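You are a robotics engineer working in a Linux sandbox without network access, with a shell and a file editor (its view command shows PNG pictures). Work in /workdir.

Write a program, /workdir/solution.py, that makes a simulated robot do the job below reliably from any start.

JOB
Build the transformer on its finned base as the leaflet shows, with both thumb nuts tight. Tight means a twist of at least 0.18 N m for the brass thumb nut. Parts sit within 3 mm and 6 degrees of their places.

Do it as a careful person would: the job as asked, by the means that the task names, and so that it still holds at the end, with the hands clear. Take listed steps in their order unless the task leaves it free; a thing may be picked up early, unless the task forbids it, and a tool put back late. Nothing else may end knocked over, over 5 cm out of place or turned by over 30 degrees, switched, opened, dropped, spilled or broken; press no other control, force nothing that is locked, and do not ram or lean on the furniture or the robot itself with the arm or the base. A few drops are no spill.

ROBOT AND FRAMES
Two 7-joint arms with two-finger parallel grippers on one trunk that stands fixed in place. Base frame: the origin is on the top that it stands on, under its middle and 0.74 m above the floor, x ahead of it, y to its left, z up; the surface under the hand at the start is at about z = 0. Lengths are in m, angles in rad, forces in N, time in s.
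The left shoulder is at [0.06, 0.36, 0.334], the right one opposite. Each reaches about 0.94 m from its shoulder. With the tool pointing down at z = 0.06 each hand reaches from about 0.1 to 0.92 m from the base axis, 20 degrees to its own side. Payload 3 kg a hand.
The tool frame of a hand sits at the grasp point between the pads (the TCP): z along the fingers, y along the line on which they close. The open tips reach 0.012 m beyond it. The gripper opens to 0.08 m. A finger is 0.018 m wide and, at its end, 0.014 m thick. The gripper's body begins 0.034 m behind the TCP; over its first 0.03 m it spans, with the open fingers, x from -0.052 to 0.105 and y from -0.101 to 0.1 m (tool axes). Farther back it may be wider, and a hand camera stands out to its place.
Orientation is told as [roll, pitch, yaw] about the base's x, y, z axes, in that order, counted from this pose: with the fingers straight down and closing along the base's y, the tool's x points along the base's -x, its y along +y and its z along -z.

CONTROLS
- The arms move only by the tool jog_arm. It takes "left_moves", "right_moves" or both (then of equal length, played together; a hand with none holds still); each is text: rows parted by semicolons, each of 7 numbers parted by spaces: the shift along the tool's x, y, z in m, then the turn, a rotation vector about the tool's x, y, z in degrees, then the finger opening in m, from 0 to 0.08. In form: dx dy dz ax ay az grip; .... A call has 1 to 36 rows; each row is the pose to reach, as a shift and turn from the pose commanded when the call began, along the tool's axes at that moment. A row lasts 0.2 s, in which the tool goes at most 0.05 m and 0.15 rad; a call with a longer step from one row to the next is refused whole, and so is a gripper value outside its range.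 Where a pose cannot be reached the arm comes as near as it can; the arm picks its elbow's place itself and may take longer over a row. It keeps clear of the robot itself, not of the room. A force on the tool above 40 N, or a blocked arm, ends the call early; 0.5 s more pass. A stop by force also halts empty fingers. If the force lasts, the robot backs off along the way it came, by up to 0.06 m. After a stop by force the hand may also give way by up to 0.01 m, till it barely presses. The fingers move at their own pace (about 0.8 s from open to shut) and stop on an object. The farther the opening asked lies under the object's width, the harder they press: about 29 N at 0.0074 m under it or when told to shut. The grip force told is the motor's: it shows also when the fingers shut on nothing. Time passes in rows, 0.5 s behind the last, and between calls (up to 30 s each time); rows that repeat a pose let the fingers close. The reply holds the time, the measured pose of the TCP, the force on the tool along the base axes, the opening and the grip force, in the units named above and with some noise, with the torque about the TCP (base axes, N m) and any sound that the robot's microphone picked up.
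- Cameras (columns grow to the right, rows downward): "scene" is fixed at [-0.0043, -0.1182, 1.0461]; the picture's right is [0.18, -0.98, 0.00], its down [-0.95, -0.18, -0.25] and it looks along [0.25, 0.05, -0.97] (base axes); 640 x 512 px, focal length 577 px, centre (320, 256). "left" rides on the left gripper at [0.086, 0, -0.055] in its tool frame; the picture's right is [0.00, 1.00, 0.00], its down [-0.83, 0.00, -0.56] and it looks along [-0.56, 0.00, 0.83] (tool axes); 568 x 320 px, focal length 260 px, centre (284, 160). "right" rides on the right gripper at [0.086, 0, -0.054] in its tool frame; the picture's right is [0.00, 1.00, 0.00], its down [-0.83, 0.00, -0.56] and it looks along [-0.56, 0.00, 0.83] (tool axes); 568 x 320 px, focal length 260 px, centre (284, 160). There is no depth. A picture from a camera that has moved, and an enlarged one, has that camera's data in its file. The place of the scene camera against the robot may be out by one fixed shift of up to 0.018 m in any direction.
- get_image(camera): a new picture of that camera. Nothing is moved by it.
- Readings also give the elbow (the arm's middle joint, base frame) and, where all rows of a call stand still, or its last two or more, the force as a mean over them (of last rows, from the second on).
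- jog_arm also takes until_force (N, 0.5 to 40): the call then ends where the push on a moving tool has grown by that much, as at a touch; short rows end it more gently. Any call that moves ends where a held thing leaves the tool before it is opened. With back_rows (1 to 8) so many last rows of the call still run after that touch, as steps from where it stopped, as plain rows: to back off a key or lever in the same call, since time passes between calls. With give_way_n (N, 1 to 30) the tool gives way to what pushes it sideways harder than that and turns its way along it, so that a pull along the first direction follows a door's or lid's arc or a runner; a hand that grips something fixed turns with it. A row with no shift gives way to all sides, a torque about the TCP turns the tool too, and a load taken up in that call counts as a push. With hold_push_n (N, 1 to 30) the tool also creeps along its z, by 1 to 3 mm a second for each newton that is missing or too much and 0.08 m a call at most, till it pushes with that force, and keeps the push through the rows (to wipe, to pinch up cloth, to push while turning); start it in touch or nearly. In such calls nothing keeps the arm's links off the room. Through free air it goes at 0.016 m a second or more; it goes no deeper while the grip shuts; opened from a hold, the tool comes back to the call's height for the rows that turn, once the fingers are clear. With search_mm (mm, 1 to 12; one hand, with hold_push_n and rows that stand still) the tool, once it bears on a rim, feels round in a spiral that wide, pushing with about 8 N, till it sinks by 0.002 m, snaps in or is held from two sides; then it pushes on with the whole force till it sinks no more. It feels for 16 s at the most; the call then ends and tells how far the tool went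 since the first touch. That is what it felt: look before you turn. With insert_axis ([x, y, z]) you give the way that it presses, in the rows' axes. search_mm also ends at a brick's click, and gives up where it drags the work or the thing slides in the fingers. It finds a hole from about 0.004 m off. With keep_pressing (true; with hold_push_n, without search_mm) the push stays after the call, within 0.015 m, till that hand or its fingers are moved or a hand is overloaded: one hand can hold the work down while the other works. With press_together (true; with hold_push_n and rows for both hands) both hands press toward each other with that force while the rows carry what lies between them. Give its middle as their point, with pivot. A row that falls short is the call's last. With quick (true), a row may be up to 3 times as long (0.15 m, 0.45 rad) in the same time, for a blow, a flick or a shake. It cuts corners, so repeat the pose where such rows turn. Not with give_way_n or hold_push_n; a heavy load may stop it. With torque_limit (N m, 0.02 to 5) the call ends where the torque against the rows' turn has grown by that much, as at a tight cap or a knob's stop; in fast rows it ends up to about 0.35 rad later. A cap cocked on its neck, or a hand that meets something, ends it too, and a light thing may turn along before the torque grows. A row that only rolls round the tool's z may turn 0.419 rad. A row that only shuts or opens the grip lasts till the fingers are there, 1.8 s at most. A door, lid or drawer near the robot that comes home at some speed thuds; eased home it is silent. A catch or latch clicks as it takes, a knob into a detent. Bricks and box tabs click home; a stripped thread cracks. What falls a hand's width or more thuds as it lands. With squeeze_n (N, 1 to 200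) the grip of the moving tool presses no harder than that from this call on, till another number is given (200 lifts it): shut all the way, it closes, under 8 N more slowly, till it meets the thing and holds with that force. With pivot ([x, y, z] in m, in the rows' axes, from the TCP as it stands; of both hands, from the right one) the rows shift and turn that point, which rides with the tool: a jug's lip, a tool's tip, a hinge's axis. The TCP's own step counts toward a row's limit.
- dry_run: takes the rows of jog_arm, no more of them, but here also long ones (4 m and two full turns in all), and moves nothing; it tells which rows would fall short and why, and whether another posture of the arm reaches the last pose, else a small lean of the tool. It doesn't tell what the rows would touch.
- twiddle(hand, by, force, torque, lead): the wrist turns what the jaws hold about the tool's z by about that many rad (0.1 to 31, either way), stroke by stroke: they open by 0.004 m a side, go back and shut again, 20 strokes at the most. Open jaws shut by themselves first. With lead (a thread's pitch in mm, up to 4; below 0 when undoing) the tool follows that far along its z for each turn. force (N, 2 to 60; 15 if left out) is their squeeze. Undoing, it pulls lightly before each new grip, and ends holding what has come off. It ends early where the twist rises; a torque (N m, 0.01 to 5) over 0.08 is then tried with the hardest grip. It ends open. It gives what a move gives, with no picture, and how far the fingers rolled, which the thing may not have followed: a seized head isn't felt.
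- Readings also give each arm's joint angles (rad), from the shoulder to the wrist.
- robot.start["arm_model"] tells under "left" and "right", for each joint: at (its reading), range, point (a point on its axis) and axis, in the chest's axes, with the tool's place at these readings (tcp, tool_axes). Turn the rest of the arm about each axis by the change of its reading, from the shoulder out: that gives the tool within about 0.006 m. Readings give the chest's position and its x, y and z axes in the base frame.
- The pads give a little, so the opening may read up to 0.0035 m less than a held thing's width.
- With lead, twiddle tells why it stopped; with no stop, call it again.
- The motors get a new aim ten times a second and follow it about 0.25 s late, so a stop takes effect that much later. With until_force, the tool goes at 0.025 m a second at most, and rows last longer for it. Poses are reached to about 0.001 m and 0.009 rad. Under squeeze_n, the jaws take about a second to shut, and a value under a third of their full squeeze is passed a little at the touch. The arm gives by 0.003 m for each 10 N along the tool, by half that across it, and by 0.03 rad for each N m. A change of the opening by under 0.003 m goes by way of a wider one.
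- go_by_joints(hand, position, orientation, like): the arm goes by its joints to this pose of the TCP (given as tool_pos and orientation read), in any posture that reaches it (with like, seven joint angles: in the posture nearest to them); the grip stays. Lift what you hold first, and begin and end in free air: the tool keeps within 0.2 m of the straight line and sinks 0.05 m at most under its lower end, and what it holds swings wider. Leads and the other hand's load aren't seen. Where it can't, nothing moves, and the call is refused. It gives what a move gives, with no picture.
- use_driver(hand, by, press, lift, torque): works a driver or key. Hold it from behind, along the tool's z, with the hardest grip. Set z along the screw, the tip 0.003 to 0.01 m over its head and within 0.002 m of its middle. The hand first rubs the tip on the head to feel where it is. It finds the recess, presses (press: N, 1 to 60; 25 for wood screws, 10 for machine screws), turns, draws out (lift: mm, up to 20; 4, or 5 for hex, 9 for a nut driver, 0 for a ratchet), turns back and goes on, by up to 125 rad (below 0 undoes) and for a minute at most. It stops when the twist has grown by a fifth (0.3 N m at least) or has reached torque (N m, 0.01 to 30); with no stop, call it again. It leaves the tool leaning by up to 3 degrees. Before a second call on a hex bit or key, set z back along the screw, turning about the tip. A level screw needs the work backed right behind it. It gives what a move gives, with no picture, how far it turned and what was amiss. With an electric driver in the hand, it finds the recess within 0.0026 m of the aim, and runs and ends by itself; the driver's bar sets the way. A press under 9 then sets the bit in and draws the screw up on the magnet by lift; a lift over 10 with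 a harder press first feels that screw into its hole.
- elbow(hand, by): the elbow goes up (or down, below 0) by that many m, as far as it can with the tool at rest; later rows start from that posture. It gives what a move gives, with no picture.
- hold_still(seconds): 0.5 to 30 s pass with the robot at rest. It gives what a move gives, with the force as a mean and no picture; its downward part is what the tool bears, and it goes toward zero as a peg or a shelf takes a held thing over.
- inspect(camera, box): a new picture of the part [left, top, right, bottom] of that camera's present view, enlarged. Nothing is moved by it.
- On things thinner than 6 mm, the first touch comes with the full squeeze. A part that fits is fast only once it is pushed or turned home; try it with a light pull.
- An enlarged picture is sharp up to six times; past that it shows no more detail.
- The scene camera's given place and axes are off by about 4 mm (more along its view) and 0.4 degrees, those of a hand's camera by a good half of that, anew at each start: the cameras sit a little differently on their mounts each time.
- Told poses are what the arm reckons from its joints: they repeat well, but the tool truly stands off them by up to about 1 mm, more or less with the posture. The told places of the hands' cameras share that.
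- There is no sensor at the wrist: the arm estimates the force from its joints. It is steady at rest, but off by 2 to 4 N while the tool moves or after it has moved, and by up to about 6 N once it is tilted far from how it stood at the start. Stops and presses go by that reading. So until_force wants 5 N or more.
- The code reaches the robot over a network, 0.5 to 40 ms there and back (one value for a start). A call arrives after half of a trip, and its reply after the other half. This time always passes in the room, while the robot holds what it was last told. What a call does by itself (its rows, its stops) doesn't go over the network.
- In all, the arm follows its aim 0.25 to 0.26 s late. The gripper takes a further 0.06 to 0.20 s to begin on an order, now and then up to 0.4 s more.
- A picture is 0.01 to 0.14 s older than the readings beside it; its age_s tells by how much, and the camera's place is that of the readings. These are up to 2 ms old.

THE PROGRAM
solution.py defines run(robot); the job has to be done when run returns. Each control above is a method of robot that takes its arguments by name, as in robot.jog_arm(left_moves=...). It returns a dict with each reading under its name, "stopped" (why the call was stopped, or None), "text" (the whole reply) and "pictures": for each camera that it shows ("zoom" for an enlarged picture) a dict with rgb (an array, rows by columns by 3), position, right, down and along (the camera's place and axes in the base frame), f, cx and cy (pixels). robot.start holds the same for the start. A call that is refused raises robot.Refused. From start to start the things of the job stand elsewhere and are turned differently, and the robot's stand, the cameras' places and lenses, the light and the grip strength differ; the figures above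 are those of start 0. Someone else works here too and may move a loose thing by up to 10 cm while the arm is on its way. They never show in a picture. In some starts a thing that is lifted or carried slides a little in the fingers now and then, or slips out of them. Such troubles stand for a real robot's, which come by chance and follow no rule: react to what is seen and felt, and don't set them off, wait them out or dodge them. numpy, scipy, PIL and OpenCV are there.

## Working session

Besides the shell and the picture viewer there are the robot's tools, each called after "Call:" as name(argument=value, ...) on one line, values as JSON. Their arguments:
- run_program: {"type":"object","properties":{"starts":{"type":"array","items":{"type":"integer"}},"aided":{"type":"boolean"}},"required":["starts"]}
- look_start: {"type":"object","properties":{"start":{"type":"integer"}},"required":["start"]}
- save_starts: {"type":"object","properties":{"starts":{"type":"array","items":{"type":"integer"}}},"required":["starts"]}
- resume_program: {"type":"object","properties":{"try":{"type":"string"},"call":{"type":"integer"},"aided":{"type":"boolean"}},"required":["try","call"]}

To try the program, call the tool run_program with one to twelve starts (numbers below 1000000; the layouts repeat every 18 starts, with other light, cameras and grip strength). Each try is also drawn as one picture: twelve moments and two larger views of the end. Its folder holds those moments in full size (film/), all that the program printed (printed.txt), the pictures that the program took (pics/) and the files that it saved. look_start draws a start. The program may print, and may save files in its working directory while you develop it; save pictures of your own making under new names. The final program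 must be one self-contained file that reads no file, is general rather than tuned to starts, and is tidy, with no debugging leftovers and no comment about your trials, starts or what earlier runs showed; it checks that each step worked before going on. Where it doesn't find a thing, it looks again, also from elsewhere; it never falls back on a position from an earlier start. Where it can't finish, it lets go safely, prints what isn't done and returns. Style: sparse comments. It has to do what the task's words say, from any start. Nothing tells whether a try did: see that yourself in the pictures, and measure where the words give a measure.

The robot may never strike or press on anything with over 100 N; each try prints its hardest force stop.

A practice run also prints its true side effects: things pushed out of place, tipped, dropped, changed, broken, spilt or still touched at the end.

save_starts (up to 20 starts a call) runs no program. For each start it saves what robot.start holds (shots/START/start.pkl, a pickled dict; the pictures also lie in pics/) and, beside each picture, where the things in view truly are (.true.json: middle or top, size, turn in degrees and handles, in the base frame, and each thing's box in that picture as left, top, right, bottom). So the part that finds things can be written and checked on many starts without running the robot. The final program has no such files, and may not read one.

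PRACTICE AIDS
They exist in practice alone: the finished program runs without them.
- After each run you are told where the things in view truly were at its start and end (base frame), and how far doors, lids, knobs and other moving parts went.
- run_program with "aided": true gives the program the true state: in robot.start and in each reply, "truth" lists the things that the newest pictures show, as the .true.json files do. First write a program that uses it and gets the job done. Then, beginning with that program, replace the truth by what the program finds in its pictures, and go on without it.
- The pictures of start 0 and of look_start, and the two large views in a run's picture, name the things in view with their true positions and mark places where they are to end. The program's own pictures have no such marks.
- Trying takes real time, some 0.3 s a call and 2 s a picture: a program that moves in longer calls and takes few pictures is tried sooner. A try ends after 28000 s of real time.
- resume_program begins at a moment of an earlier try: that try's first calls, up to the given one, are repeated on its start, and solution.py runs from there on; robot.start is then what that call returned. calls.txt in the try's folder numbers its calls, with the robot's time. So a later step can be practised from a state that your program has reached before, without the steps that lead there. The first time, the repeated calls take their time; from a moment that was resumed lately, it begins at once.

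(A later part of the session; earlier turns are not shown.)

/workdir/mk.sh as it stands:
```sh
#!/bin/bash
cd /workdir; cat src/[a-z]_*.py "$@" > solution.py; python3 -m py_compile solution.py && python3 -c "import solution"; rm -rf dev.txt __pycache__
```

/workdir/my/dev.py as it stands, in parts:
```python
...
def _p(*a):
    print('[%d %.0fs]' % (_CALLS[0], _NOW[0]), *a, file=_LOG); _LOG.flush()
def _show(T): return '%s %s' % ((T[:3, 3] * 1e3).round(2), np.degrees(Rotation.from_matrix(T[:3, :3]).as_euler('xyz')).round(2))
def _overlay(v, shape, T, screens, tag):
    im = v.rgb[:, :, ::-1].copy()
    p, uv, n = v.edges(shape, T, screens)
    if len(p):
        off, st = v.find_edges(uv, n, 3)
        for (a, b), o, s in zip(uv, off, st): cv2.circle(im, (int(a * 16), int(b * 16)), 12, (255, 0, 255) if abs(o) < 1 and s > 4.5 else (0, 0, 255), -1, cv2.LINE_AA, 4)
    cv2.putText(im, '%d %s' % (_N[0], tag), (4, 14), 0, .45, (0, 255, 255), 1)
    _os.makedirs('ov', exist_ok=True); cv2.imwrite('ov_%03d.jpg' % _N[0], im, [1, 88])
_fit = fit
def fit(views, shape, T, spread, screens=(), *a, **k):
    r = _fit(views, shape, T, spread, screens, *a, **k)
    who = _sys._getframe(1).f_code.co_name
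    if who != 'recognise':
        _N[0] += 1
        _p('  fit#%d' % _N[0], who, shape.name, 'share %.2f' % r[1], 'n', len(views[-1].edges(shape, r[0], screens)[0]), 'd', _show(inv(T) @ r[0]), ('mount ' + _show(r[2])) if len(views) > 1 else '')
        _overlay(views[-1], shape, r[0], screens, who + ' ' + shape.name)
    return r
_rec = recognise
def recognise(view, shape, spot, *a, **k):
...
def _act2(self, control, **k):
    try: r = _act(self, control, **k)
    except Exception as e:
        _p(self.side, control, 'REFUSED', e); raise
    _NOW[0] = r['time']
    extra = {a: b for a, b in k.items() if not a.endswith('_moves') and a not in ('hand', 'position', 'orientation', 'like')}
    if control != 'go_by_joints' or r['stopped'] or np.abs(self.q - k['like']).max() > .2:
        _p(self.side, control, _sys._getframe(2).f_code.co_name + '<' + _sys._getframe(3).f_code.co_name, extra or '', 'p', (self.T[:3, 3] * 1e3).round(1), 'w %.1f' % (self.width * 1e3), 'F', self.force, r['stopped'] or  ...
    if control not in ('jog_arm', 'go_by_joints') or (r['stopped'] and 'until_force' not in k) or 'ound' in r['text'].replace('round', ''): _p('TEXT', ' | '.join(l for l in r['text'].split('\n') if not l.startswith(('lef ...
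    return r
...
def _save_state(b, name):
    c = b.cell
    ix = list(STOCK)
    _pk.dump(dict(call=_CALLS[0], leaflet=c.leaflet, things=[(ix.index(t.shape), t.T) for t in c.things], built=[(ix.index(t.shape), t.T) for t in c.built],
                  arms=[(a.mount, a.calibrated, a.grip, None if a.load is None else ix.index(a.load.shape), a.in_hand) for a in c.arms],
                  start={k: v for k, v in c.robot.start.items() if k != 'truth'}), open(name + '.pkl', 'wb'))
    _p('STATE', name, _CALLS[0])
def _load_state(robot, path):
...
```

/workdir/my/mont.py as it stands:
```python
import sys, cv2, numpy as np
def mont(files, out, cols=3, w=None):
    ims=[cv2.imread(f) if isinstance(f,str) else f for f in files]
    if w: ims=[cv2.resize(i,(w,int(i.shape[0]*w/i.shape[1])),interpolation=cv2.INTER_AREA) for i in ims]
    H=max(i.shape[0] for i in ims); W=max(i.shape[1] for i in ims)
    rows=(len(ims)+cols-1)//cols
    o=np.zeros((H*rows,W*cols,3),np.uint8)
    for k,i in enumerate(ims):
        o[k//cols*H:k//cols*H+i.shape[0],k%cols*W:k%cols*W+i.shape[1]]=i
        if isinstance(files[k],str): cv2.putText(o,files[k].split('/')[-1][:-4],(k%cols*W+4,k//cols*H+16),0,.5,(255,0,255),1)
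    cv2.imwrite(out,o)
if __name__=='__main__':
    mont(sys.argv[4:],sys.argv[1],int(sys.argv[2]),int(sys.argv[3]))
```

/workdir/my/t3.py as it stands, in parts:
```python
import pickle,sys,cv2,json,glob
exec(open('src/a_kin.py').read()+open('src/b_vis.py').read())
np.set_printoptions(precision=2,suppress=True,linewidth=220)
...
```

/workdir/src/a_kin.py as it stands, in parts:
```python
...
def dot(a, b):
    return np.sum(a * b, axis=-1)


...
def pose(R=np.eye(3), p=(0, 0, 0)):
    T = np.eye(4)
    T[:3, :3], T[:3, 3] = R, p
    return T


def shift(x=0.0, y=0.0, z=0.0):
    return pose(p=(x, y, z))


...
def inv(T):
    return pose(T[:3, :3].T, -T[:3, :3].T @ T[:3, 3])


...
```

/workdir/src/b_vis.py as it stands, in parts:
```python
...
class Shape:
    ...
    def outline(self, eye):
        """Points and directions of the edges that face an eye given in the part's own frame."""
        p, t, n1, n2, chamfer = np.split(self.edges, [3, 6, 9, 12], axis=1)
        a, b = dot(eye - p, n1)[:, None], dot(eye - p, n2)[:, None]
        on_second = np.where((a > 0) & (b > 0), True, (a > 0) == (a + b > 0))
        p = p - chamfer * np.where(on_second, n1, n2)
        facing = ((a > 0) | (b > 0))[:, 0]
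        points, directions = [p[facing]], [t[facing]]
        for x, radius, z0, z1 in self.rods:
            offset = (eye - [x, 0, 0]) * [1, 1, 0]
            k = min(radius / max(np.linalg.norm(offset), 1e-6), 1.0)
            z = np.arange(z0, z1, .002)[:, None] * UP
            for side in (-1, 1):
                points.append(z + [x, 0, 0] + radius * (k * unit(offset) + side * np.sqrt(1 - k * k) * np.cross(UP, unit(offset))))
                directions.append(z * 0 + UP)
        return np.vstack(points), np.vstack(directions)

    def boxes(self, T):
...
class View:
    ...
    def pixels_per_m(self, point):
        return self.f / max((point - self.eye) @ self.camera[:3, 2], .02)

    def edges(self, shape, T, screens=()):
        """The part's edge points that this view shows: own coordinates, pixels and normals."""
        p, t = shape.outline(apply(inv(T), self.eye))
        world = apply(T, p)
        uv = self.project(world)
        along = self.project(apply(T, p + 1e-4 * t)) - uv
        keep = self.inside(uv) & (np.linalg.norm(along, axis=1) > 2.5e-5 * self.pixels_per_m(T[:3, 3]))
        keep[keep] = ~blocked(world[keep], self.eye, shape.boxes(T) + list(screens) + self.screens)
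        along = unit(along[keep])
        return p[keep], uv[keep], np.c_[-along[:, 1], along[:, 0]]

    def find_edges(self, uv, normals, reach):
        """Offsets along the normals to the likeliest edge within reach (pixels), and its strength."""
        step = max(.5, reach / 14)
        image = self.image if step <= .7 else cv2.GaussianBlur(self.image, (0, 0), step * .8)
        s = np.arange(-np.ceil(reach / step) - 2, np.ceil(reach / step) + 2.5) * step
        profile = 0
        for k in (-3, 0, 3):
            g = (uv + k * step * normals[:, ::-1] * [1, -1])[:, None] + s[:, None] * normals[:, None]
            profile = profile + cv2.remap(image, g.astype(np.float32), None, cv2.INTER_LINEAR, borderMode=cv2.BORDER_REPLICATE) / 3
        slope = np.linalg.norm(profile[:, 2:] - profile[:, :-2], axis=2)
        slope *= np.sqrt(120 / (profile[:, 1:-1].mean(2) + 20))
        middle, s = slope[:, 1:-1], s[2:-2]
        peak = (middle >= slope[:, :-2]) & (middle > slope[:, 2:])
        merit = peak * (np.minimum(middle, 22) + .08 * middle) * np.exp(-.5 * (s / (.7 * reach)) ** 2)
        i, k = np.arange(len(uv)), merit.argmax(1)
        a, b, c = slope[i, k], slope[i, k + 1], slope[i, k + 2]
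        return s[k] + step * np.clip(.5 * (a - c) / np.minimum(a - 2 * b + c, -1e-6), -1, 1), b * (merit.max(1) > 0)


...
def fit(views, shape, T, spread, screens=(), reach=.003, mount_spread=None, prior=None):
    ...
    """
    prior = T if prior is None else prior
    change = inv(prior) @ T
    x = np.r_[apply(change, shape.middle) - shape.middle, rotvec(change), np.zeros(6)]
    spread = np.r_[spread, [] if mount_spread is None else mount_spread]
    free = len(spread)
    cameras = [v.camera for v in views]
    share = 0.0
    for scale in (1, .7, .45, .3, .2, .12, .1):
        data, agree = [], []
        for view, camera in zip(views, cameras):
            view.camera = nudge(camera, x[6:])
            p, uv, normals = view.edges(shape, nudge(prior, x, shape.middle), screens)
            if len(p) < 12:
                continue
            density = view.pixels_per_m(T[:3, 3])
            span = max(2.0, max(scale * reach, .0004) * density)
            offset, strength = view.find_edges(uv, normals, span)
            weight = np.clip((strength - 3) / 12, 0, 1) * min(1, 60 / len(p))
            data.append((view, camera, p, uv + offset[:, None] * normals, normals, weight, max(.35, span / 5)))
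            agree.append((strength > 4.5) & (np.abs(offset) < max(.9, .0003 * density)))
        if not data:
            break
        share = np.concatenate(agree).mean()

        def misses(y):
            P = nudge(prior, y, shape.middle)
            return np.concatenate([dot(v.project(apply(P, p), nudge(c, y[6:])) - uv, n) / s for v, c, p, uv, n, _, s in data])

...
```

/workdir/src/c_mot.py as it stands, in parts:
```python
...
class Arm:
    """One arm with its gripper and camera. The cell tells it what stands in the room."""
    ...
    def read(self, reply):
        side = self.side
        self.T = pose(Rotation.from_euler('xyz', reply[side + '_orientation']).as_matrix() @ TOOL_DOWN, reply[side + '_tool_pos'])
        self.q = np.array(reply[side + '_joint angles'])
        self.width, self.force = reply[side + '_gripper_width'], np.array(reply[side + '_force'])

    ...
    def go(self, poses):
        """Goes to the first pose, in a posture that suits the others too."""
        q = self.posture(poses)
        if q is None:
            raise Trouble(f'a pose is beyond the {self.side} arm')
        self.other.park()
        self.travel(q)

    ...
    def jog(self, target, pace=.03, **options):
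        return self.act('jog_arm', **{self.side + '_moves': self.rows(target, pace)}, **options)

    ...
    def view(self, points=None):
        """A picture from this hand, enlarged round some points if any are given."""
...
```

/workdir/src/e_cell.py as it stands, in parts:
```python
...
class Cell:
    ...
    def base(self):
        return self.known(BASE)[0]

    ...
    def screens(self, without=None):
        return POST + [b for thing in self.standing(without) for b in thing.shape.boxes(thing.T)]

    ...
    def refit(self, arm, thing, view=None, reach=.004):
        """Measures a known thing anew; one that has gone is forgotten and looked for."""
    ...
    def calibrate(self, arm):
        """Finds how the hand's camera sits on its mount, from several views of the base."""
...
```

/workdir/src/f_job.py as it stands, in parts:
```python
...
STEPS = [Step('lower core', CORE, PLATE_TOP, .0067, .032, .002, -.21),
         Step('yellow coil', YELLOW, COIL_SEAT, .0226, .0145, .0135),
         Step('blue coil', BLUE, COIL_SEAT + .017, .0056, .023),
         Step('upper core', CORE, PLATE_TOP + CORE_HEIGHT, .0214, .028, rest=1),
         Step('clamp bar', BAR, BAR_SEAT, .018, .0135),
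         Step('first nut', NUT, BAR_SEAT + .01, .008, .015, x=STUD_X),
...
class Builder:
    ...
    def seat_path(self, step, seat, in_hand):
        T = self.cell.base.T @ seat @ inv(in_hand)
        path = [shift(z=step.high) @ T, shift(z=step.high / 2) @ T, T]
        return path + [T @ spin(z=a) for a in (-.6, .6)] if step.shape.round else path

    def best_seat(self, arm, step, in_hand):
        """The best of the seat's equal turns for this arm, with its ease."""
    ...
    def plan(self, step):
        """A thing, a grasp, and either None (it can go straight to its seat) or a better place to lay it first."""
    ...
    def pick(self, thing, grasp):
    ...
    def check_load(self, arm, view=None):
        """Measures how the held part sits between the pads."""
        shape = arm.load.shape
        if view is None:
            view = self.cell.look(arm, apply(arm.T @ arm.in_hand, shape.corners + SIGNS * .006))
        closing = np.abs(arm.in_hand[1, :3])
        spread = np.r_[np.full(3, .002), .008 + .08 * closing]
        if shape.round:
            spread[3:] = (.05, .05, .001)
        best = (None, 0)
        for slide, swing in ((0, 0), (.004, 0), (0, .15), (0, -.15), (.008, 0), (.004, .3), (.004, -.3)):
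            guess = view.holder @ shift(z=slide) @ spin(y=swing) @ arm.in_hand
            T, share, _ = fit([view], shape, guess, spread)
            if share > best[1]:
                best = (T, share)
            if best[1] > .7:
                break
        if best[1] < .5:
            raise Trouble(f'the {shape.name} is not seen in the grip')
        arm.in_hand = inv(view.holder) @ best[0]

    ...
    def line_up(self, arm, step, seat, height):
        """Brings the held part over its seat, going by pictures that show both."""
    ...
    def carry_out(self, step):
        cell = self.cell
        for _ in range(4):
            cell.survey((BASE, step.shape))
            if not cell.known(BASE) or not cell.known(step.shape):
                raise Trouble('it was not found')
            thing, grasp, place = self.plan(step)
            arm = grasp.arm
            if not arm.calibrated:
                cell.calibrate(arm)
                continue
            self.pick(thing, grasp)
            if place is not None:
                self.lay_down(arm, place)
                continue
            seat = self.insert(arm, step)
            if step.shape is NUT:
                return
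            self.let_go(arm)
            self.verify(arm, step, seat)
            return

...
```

Call:
run_program(starts=[9], aided=true)

```text
start 9: the program ran to its end; ended at 60 s after 65 calls; force stops 0; side effects: tx core a is still touched; picture: runs/015_start9/film.png
truly, at the start (base frame, m): transformer base middle [0.192, -0.089, 0.055], turned 155.0 degrees; ferrite core middle [0.336, 0.029, 0.016], turned 64.0 degrees; wound coil middle [0.341, 0.124, 0.009], turned -38.0 degrees; wound coil middle [0.452, 0.344, 0.014], turned -74.0 degrees; ferrite core middle [0.32, -0.18, 0.016], turned -82.0 degrees; clamp bar middle [0.303, -0.266, 0.005], turned -159.0 degrees; brass thumb nut middle [0.423, -0.016, 0.008], turned -18.0 degrees; brass thumb nut middle [0.369, -0.056, 0.008], turned 134.0 degrees; leaflet middle [0.584, 0.025, 0.133], turned -98.0 degrees
truly, at the end (base frame, m): transformer base middle [0.193, -0.089, 0.055], turned 155.0 degrees; ferrite core middle [0.195, -0.09, 0.051], turned -25.0 degrees; wound coil middle [0.341, 0.124, 0.009], turned -38.0 degrees; wound coil middle [0.452, 0.344, 0.014], turned -74.0 degrees; ferrite core middle [0.32, -0.18, 0.016], turned -82.0 degrees; clamp bar middle [0.303, -0.266, 0.005], turned -159.0 degrees; brass thumb nut middle [0.423, -0.016, 0.008], turned -18.0 degrees; brass thumb nut middle [0.369, -0.056, 0.008], turned 134.0 degrees; leaflet middle [0.584, 0.025, 0.133], turned -98.0 degrees
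trouble lower core it does not go in
```

```bash
cd /workdir; d=$(ls -d runs/*|tail -1); ls $d | tr '\n' ' ' | cut -c1-300; cut -c1-220 $d/dev.txt | head -120
```

```text
calls.txt dev.txt film film.png ov ov_001.jpg ov_002.jpg ov_003.jpg ov_004.jpg ov_005.jpg ov_006.jpg ov_007.jpg ov_008.jpg ov_009.jpg ov_010.jpg ov_011.jpg ov_012.jpg ov_013.jpg ov_014.jpg ov_015.jpg ov_016.jpg ov_017.jpg ov_018.jpg ov_019.jpg ov_020.jpg ov_021.jpg ov_022.jpg ov_023.jpg ov_024.jpg o
[1 2s] left jog_arm run<<module>  p [564.9 152.6 391.6] w 80.0 F [-0.2  1.  -1.6]  
[7 8s]   recognise#1 base [204. -83.  30.] None
[8 8s]   recognise#2 base [ 308. -212.   30.] None
[9 8s]   recognise#3 base [ 739. -423.   30.] None
[10 8s]   recognise#4 base [338. 130.  30.] None
[11 8s]   recognise#5 yellow coil [340. 127.  17.] [339.54 125.6    1.68] [ -0.04  -0.06 141.73]
[12 8s]   recognise#6 blue coil [448. 344.  27.] [450.19 344.33   0.97] [ -0.02  -0.04 106.67]
[13 8s]   recognise#7 clamp bar [ 302. -259.   10.] [ 303.72 -264.87   -1.55] [ 0.19 -0.04 21.22]
[14 8s]   recognise#8 core [334.  36.  30.] [335.44  29.92  -1.67] [-0.12  0.21 64.38]
[15 8s]   recognise#9 core [ 320. -168.   30.] [ 320.   -177.9    31.95] [179.89  -0.04  97.93]
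[16 8s]   recognise#10 nut [369. -50.  16.] [368.38 -53.67  -0.02] [-0.08 -0.08 -0.  ]
[17 8s]   recognise#11 nut [423. -11.  16.] [422.44 -14.16  -0.06] [-0.07 -0.09 -0.  ]
[20 11s]   recognise#12 base [195. -80.  30.] [191.56 -87.09  -0.79] [ -0.16  -0.07 154.88]
[20 11s] STATE state0 20
[20 11s] >> plan lower core
[20 11s] << plan ('left', '[335.44  29.92  -1.67] [-0.12  0.21 64.38]', 'tool', '[336.3   31.85  30.32] [   0.12  -12.25 -115.65]', 0.14, np.float64(3.51), None) cpu 0.1
[20 11s] >> calibrate left
[31 27s]   recognise#13 base [192. -87.  25.] [191.52 -88.82  -0.74] [ -0.1    0.03 154.93]
[31 27s]   fit#14 calibrate base share 0.82 n 445 d [-0.69 -0.32  2.04] [ 0.13  0.02 -0.05] mount [-0.42  1.51 -1.8 ] [ 0.04 -0.07  0.08]
[31 27s]   fit#15 calibrate base share 0.82 n 444 d [-0.03 -0.05  0.44] [ 0.03  0.02 -0.07] mount [ 0.3   0.17 -0.35] [-0.01 -0.07  0.07]
[31 27s] << calibrate [-0.12  1.69 -2.15] [ 0.03 -0.14  0.15] base [192.29 -88.71   1.73] [  0.     0.   154.81] cpu 0.5
[31 27s] >> plan lower core
[31 27s] << plan ('left', '[335.44  29.92  -1.67] [-0.12  0.21 64.38]', 'tool', '[336.3   31.85  30.32] [   0.12  -12.25 -115.65]', 0.14, np.float64(3.51), None) cpu 0.1
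[31 27s] >> pick  
[35 31s]   fit#16 refit core share 0.82 n 182 d [-0.56 -0.67  1.97] [-0.01 -0.04 -0.09] 
[36 33s] left jog_arm move<pick  p [340.   38.1  66.5] w 51.2 F [-0.6  0.6 -1.6]  
[37 33s]   fit#17 refit core share 0.84 n 177 d [0.05 0.12 0.66] [-0.02 -0.05  0.05] 
[38 34s] left jog_arm move<pick  p [338.4  34.1  50.4] w 51.2 F [ 1.   0.6 -2. ]  
[39 36s] left jog_arm pick<g {'until_force': 8} p [336.2  31.4  33.7] w 51.2 F [ 0.   0.1 -3.4]  
[40 37s] left jog_arm set_grip<pick  p [336.3  31.4  33.7] w 26.8 F [ 0.8  0.  -3. ]  
[41 39s] left jog_arm move<pick  p [349.1  55.7 170.9] w 26.8 F [ 0.1 -1.3 -3.2]  
[42 39s]   fit#18 check_load core share 0.46 n 140 d [-0.84  0.21 -1.22] [-0.06  1.73 -0.25] 
[42 39s]   fit#19 check_load core share 0.88 n 137 d [0.82 0.07 0.96] [-0.21 -0.78 -0.1 ] 
[42 39s] >> insert left lower core
[45 41s]   fit#20 refit base share 0.80 n 370 d [-0.85 -0.22  0.66] [ 0.13  0.15 -0.07] 
[46 41s]   fit#21 check_load core share 0.80 n 137 d [-0.2  -0.1  -0.14] [-0.03  0.03  0.16] 
[47 43s] left jog_arm move<line_up  p [195.6 -89.4  79.6] w 26.8 F [-1.2 -0.2 -2.7]  
[48 43s]   fit#22 refit base share 0.84 n 201 d [ 0.24  0.05 -0.88] [ 0.06 -0.08 -0.  ] 
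[48 43s]   fit#23 check_load core share 0.69 n 137 d [-0.88 -0.06 -0.4 ] [-0.04  0.13  0.13] 
[48 43s]   fit#24 check_load core share 0.36 n 141 d [-0.6  -0.02 -1.05] [-0.    1.4   0.03] 
[48 43s]   fit#25 check_load core share 0.34 n 125 d [-1.48  0.08 -0.95] [ 0.01 -1.22 -0.05] 
[48 43s]   fit#26 check_load core share 0.69 n 137 d [ 4.54 -0.07 -0.56] [-0.06 -8.45  0.11] 
[48 43s]   fit#27 check_load core share 0.35 n 143 d [ 1.04 -0.07 -0.18] [-0.09 -0.67  0.03] 
[48 43s]   fit#28 check_load core share 0.33 n 125 d [-6.55 -0.14 -0.59] [-0.16  1.78  0.1 ] 
[48 43s]   fit#29 check_load core share 0.38 n 116 d [5.4  0.24 2.91] [ 0.24 -6.81 -0.25] 
[49 44s] left jog_arm move<line_up  p [195.9 -90.8  77.2] w 26.8 F [-2.2  0.5 -3. ]  
[50 44s]   fit#30 refit base share 0.84 n 219 d [0.01 0.18 0.01] [ 0.06 -0.07  0.01] 
[50 44s]   fit#31 check_load core share 0.61 n 137 d [-0.07  0.04  0.12] [ 0.09  0.21 -0.02] 
[50 44s]   fit#32 check_load core share 0.34 n 141 d [-0.11 -0.09 -0.05] [-0.12  2.31  0.02] 
[50 44s]   fit#33 check_load core share 0.30 n 125 d [-1.62 -0.   -0.58] [-0.05 -0.98  0.01] 
[50 44s]   fit#34 check_load core share 0.60 n 137 d [5.29 0.02 0.04] [ 0.06 -8.26 -0.07] 
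[50 44s]   fit#35 check_load core share 0.29 n 143 d [ 2.04 -0.04  0.26] [-0.05 -0.95 -0.06] 
[50 44s]   fit#36 check_load core share 0.32 n 125 d [-6.07  0.   -1.12] [ 0.01  0.38 -0.04] 
[50 44s]   fit#37 check_load core share 0.39 n 118 d [ 6.23 -0.22  3.22] [-0.22 -7.06  0.03] 
[51 46s] left jog_arm move<insert  p [196.3 -90.2  72.8] w 26.8 F [-0.6  1.2 -3.1]  
[52 47s] left jog_arm insert<g {'until_force': 7} p [194.9 -90.   65.8] w 26.8 F [-1.5  0.5 -4.2] stopped in row 6 (left hand): the force on the tool changed by as much as was asked; the commanded pose now lies on the ro
[53 49s] left jog_arm move<insert  p [196.2 -90.5  69.7] w 26.8 F [-0.7 -0.5 -4.2]  
[54 50s] left jog_arm move<line_up  p [196.  -90.1  79.4] w 26.8 F [ 0.2 -0.6 -3.2]  
[55 50s]   fit#38 refit base share 0.85 n 216 d [-0.43 -0.02 -0.04] [ 0.01 -0.    0.06] 
[55 50s]   fit#39 check_load core share 0.62 n 137 d [ 0.1  -0.07 -0.15] [-0.05 -0.24  0.06] 
[55 50s]   fit#40 check_load core share 0.41 n 141 d [ 0.05  0.04 -0.18] [ 0.06  2.06 -0.09] 
[55 50s]   fit#41 check_load core share 0.43 n 129 d [-2.18  0.14 -1.15] [ 0.07  0.34 -0.14] 
[55 50s]   fit#42 check_load core share 0.59 n 137 d [ 5.45 -0.08 -0.24] [-0.07 -8.73  0.05] 
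[55 50s]   fit#43 check_load core share 0.39 n 143 d [ 2.09 -0.19  0.13] [-0.13 -1.04  0.16] 
[55 50s]   fit#44 check_load core share 0.34 n 125 d [-5.43 -0.1   0.12] [-0.04  2.1   0.02] 
[55 50s]   fit#45 check_load core share 0.43 n 117 d [6.38 0.14 3.22] [ 0.03 -7.19 -0.33] 
[56 51s] left jog_arm move<line_up  p [197.  -90.   77.5] w 26.8 F [ 0.6  0.6 -3.3]  
[57 51s]   fit#46 refit base share 0.84 n 207 d [-0.08 -0.09 -0.04] [-0.   -0.04 -0.04] 
[57 51s]   fit#47 check_load core share 0.66 n 137 d [ 0.06 -0.    0.07] [-0.01  0.03  0.02] 
[57 51s]   fit#48 check_load core share 0.38 n 141 d [-0.07  0.07  0.01] [ 0.17  2.31 -0.02] 
[57 51s]   fit#49 check_load core share 0.36 n 124 d [-0.06 -0.38 -0.15] [-0.16 -1.19  0.1 ] 
[57 51s]   fit#50 check_load core share 0.66 n 137 d [ 5.47 -0.02 -0.06] [-0.03 -8.56 -0.01] 
[57 51s]   fit#51 check_load core share 0.35 n 143 d [ 2.11 -0.07  0.3 ] [-0.11 -0.97 -0.04] 
[57 51s]   fit#52 check_load core share 0.31 n 125 d [-6.07 -0.09 -1.1 ] [0.11 0.38 0.18] 
[57 51s]   fit#53 check_load core share 0.43 n 116 d [6.18 0.35 3.19] [ 0.32 -7.08 -0.37] 
[58 52s] left jog_arm move<insert  p [195.8 -91.3  72.8] w 26.8 F [ 0.9  2.  -1.5]  
[59 54s] left jog_arm insert<g {'until_force': 7} p [195.2 -90.4  66.5] w 26.8 F [ 0.9 -0.2 -3. ] stopped in row 6 (left hand): the force on the tool changed by as much as was asked; the commanded pose now lies on the ro
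[60 55s] left jog_arm move<insert  p [196.3 -90.   70. ] w 26.8 F [ 0.6 -0.5 -3.2]  
[61 56s] left jog_arm move<line_up  p [197.2 -90.6  79.8] w 26.8 F [ 0.9 -0.6 -3.6]  
[62 56s]   fit#54 refit base share 0.86 n 200 d [-0.86 -0.28  0.33] [-0.04  0.01 -0.09] 
[62 56s]   fit#55 check_load core share 0.61 n 137 d [-0.08  0.04  0.02] [ 0.08 -0.06 -0.01] 
[62 56s]   fit#56 check_load core share 0.43 n 141 d [0.01 0.04 0.01] [ 0.12  2.11 -0.02] 
[62 56s]   fit#57 check_load core share 0.30 n 125 d [-0.31  0.15 -0.71] [ 0.03 -1.81 -0.12] 
[62 56s]   fit#58 check_load core share 0.61 n 137 d [ 5.35  0.01 -0.1 ] [ 0.05 -8.64 -0.04] 
[62 56s]   fit#59 check_load core share 0.36 n 143 d [ 2.13 -0.04  0.2 ] [-0.01 -1.3  -0.02] 
[62 56s]   fit#60 check_load core share 0.36 n 125 d [-5.53  0.11  0.13] [-0.01  2.05 -0.03] 
[62 56s]   fit#61 check_load core share 0.41 n 115 d [ 6.32 -0.13  3.33] [-0.15 -7.27 -0.01] 
[63 57s] left jog_arm move<insert  p [196.7 -90.8  72.7] w 26.8 F [ 0.7 -0.3 -3. ]  
[64 59s] left jog_arm insert<g {'until_force': 7} p [196.9 -90.2  67.7] w 26.8 F [-1.8  0.2 -2.5] stopped in row 5 (left hand): the force on the tool changed by as much as was asked; the commanded pose now lies on the ro
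[65 60s] left jog_arm move<insert  p [197.2 -91.3  71.5] w 26.8 F [-0.4  0.3 -3.6]  
[65 60s] !! insert it does not go in
```

```bash
cd /workdir; cat > ov.sh <<'EOF'
#!/bin/bash
# ov.sh run cols idx...
d=$(ls -d /workdir/runs/$1*|tail -1); c=$2; shift; shift
python3 /workdir/my/mont.py /workdir/my/a.png $c 640 $(for i in "$@"; do printf "$d/ov_%03d.jpg " $i; done)
EOF
chmod +x ov.sh; ./ov.sh 015 3 1 15 17 18 19 20 22 23 31; grep -m1 "stopped in" runs/015_start9/dev.txt | cut -c100-600
```

```text
topped in row 6 (left hand): the force on the tool changed by as much as was asked; the commanded pose now lies on the row's line, as far along as the tool got 
```

View /workdir/my/a.png

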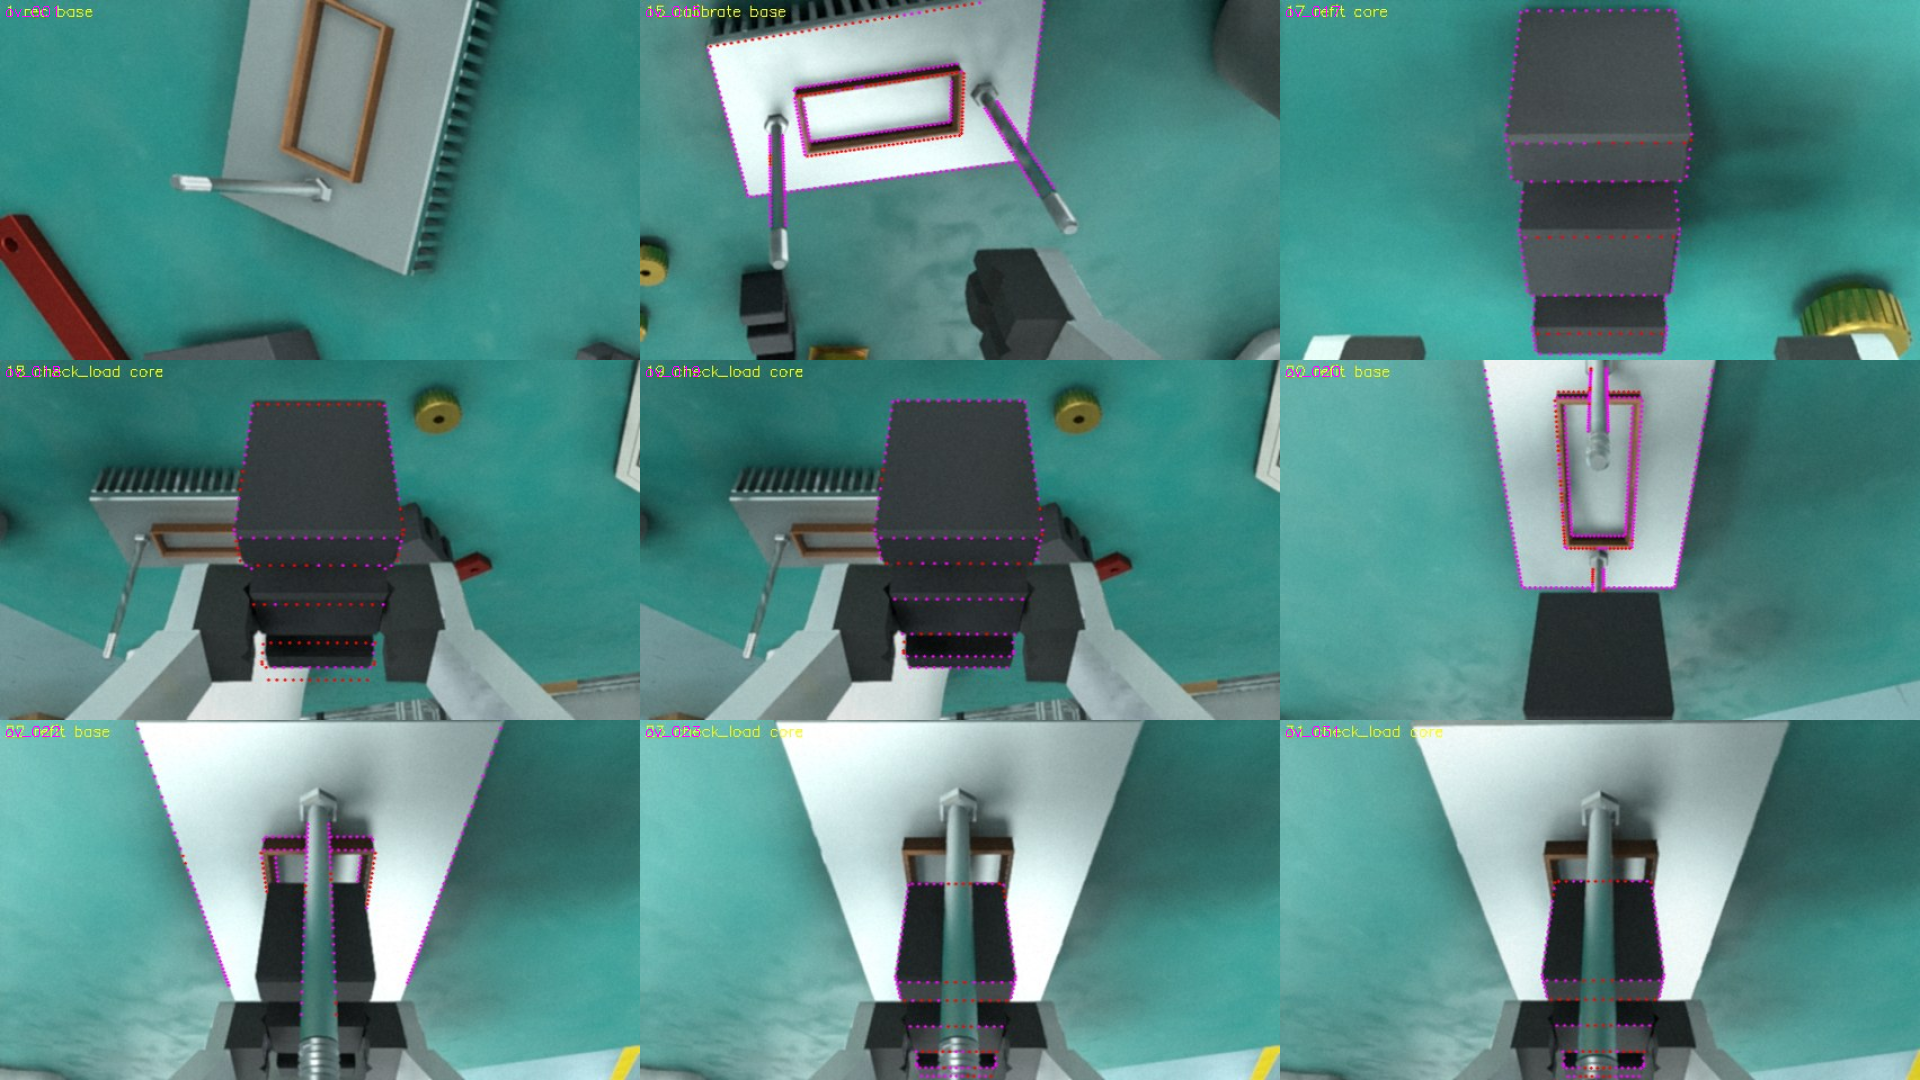

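```bash
cd /workdir; ls runs/015_start9/pics | sed -n 7,20p | tr '\n' ' '; df -h /workdir | tail -1; python3 - <<'EOF'
s=open('src/b_vis.py').read()
s=s.replace('''        """Points and directions of the edges that face an eye given in the part's own frame."""
        p, t, n1, n2, chamfer = np.split(self.edges, [3, 6, 9, 12], axis=1)
        a, b = dot(eye - p, n1)[:, None], dot(eye - p, n2)[:, None]
        on_second = np.where((a > 0) & (b > 0), True, (a > 0) == (a + b > 0))
        p = p - chamfer * np.where(on_second, n1, n2)
        facing = ((a > 0) | (b > 0))[:, 0]
        points, directions = [p[facing]], [t[facing]]
''','''        """Points, directions and vagueness of the edges that face an eye given in the part's own frame."""
        p, t, n1, n2, chamfer = np.split(self.edges, [3, 6, 9, 12], axis=1)
        a, b = dot(eye - p, n1)[:, None], dot(eye - p, n2)[:, None]
        both = (a > 0) & (b > 0)
        p = p - chamfer * np.where(both, (n1 + n2) / 2, np.where((a > 0) == (a + b > 0), n1, n2))
        facing = ((a > 0) | (b > 0))[:, 0]
        points, directions, vague = [p[facing]], [t[facing]], (.7 * chamfer * both)[facing, 0]
''')
s=s.replace('''        return np.vstack(points), np.vstack(directions)
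''','''        points = np.vstack(points)
        return points, np.vstack(directions), np.pad(vague, (0, len(points) - len(vague)))
''')
s=s.replace('''own coordinates, pixels and normals."""
        p, t = shape''','''own coordinates, pixels, normals and vagueness."""
        p, t, vague = shape''')
s=s.replace('''np.c_[-along[:, 1], along[:, 0]]
''','''np.c_[-along[:, 1], along[:, 0]], vague[keep]
''')
s=s.replace("for scale in (1, .7, .45, .3, .2, .12, .1):","for scale in (1, .7, .5, .35, .25, .18, .12, .1, .1):")
s=s.replace('''            p, uv, normals = view.edges(''','''            p, uv, normals, vague = view.edges(''')
s=s.replace('''            offset, strength = view.find_edges(uv, normals, span)
''','''            offset, strength = view.find_edges(uv, normals, span + vague * density)
''')
s=s.replace('''weight, max(.35, span / 5)))
            agree.append((strength > 4.5) & (np.abs(offset) < max(.9, .0003 * density)))''','''weight, max(.35, span / 5) + 2 * vague * density))
            agree.append((strength > 4.5) & (np.abs(offset) < max(.9, .0003 * density) + vague * density))''')
s=s.replace('''        step = max(.5, reach / 14)
''','''        most = np.max(reach)
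        step = max(.5, most / 14)
''').replace("np.arange(-np.ceil(reach / step) - 2, np.ceil(reach / step) + 2.5)","np.arange(-np.ceil(most / step) - 2, np.ceil(most / step) + 2.5)")
s=s.replace('''        merit = peak * (np.minimum(middle, 22) + .08 * middle) * np.exp(-.5 * (s / (.7 * reach)) ** 2)
''','''        far = np.abs(s) / np.reshape(reach, (-1, 1))
        merit = peak * (far < 1.1) * (np.minimum(middle, 22) + .08 * middle) * np.exp(-far ** 2)
''')
s=s.replace("for _ in range(4):\n            w = weight","for _ in range(6):\n            w = weight")
open('src/b_vis.py','w').write(s)

s=open('my/dev.py').read()
s=s.replace("p, uv, n = v.edges(shape, T, screens)","p, uv, n, vg = v.edges(shape, T, screens)").replace("off, st = v.find_edges(uv, n, 3)","vg = vg * v.pixels_per_m(T[:3, 3]); off, st = v.find_edges(uv, n, 3 + vg); off = np.maximum(abs(off) - vg, 0)")
s=s.replace("_os.makedirs('ov', exist_ok=True); ","")
s=s.replace('''        _overlay(views[-1], shape, r[0], screens, who + ' ' + shape.name)
''','''        _overlay(views[-1], shape, r[0], screens, who + ' ' + shape.name)
        _pk.dump(dict(n=_N[0], who=who, shape=shape.name, T=T, spread=spread, screens=screens, a=a, k=k, r=r, views=[(v.call, v.f, v.centre, v.holder, v.camera, v.screens) for v in views]), _FITS); _FITS.flush()
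''')
s=s.replace("_fit = fit\n","""_fit = fit; _FITS = open('fits.pkl', 'wb')
_view = Arm.view
def _view2(self, *a):
    v = _view(self, *a); v.call = _CALLS[0]; return v
Arm.view = _view2
_jog = Arm.jog
def _jog2(self, target, *a, **k):
    self._target = target
    return _jog(self, target, *a, **k)
Arm.jog = _jog2
""")
s=s.replace("_sys._getframe(2).f_code.co_name + '<' + _sys._getframe(3).f_code.co_name","_sys._getframe(3).f_code.co_name + '<' + _sys._getframe(4).f_code.co_name")
s=s.replace("'w %.1f' % (self.width * 1e3), 'F', self.force, r['stopped'] or '',","('err ' + _show(shift(*-self._target[:3, 3]) @ self.T @ inv(pose(self._target[:3, :3])))) if control == 'jog_arm' and hasattr(self, '_target') else '', 'w %.1f' % (self.width * 1e3), 'F', self.force, (r['stopped'] or '')[:110],")
s=s.replace("def _show(T): return '%s %s' % ((T[:3, 3] * 1e3).round(2), np.degrees(Rotation.from_matrix(T[:3, :3]).as_euler('xyz')).round(2))","def _show(T): return '[%.1f %.1f %.1f|%.1f %.1f %.1f]' % (*T[:3, 3] * 1e3, *np.degrees(Rotation.from_matrix(T[:3, :3]).as_euler('xyz')))")
open('my/dev.py','w').write(s)
s=open('src/f_job.py').read()
s=s.replace("T, share, _ = fit([view], shape, guess, spread)","T, share, _ = fit([view], shape, guess, spread, [(B, half + .001) for B, half in self.cell.screens()])")
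open('src/f_job.py','w').write(s)
EOF
sed -i 's/rm -rf dev.txt/rm -rf dev.txt fits.pkl/' mk.sh
cat > my/p2.py <<'EOF'

def run(robot):
    b = _load_state(robot, '/workdir/runs/015_start9/state0.pkl'); cell = b.cell
    step = STEPS[0]
    thing, grasp, place = b.plan(step); arm = grasp.arm
    cell.calibrate(arm)
    b.pick(thing, grasp)
    seat = b.best_seat(arm, step, arm.in_hand)[0]
    arm.go(b.seat_path(step, seat, arm.in_hand))
    cell.refit(arm, cell.base, reach=.006); b.check_load(arm)
    _save_state(b, 'over')
    for mode, off in (('push', (0, 0)), ('push', (.001, 0)), ('push', (-.001, 0)), ('push', (0, .001)), ('hold', (0, 0)), ('search', (0, 0)), ('search', (.0015, .0015))):
        _p('=====', mode, off)
        b.line_up(arm, step, seat, step.entry + .003)
        target = cell.base.T @ shift(*off) @ seat @ inv(arm.in_hand)
        arm.jog(shift(z=-.003) @ target, .002, until_force=7)
        if mode == 'push':
            arm.jog(shift(z=-.006) @ target, .002, until_force=22)
        elif mode == 'hold':
            r = arm.jog(arm.T, hold_push_n=15, give_way_n=2); _p(r['text'][:300])
        else:
            r = arm.jog(arm.T, hold_push_n=15, search_mm=3, insert_axis=(-arm.T[2, :3]).tolist()); _p(r['text'][:500])
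        _p('LEFT %.1f' % ((arm.T[2, 3] - target[2, 3]) * 1e3))
        arm.jog(shift(z=.02) @ arm.T, .004)
EOF
./mk.sh my/dev.py my/p2.py
```

```text
006_left.json 006_left.png 007_left.json 007_left.png 008_zoom.json 008_zoom.png 009_zoom.json 009_zoom.png 010_zoom.json 010_zoom.png 011_zoom.json 011_zoom.png 012_zoom.json 012_zoom.png /dev/vda        252G  1.7G   80G   3% /
```

Call:
resume_program(try="015_start9", call=20, aided=true)

```text
start 9: the program ran to its end; ended at 125 s after 80 calls; force stops 1, the hardest at 40 N; side effects: tx core a is still touched; picture: runs/016_start9/film.png
truly, at the start (base frame, m): transformer base middle [0.192, -0.089, 0.055], turned 155.0 degrees; ferrite core middle [0.336, 0.029, 0.016], turned 64.0 degrees; wound coil middle [0.341, 0.124, 0.009], turned -38.0 degrees; wound coil middle [0.452, 0.344, 0.014], turned -74.0 degrees; ferrite core middle [0.32, -0.18, 0.016], turned -82.0 degrees; clamp bar middle [0.303, -0.266, 0.005], turned -159.0 degrees; brass thumb nut middle [0.423, -0.016, 0.008], turned -18.0 degrees; brass thumb nut middle [0.369, -0.056, 0.008], turned 134.0 degrees; leaflet middle [0.584, 0.025, 0.133], turned -98.0 degrees
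truly, at the end (base frame, m): transformer base middle [0.198, -0.088, 0.055], turned 157.0 degrees; ferrite core middle [0.197, -0.087, 0.062], turned -23.0 degrees; wound coil middle [0.341, 0.124, 0.009], turned -38.0 degrees; wound coil middle [0.452, 0.344, 0.014], turned -74.0 degrees; ferrite core middle [0.32, -0.18, 0.016], turned -82.0 degrees; clamp bar middle [0.303, -0.266, 0.005], turned -159.0 degrees; brass thumb nut middle [0.423, -0.016, 0.008], turned -18.0 degrees; brass thumb nut middle [0.369, -0.056, 0.008], turned 134.0 degrees; leaflet middle [0.584, 0.025, 0.133], turned -98.0 degrees
```

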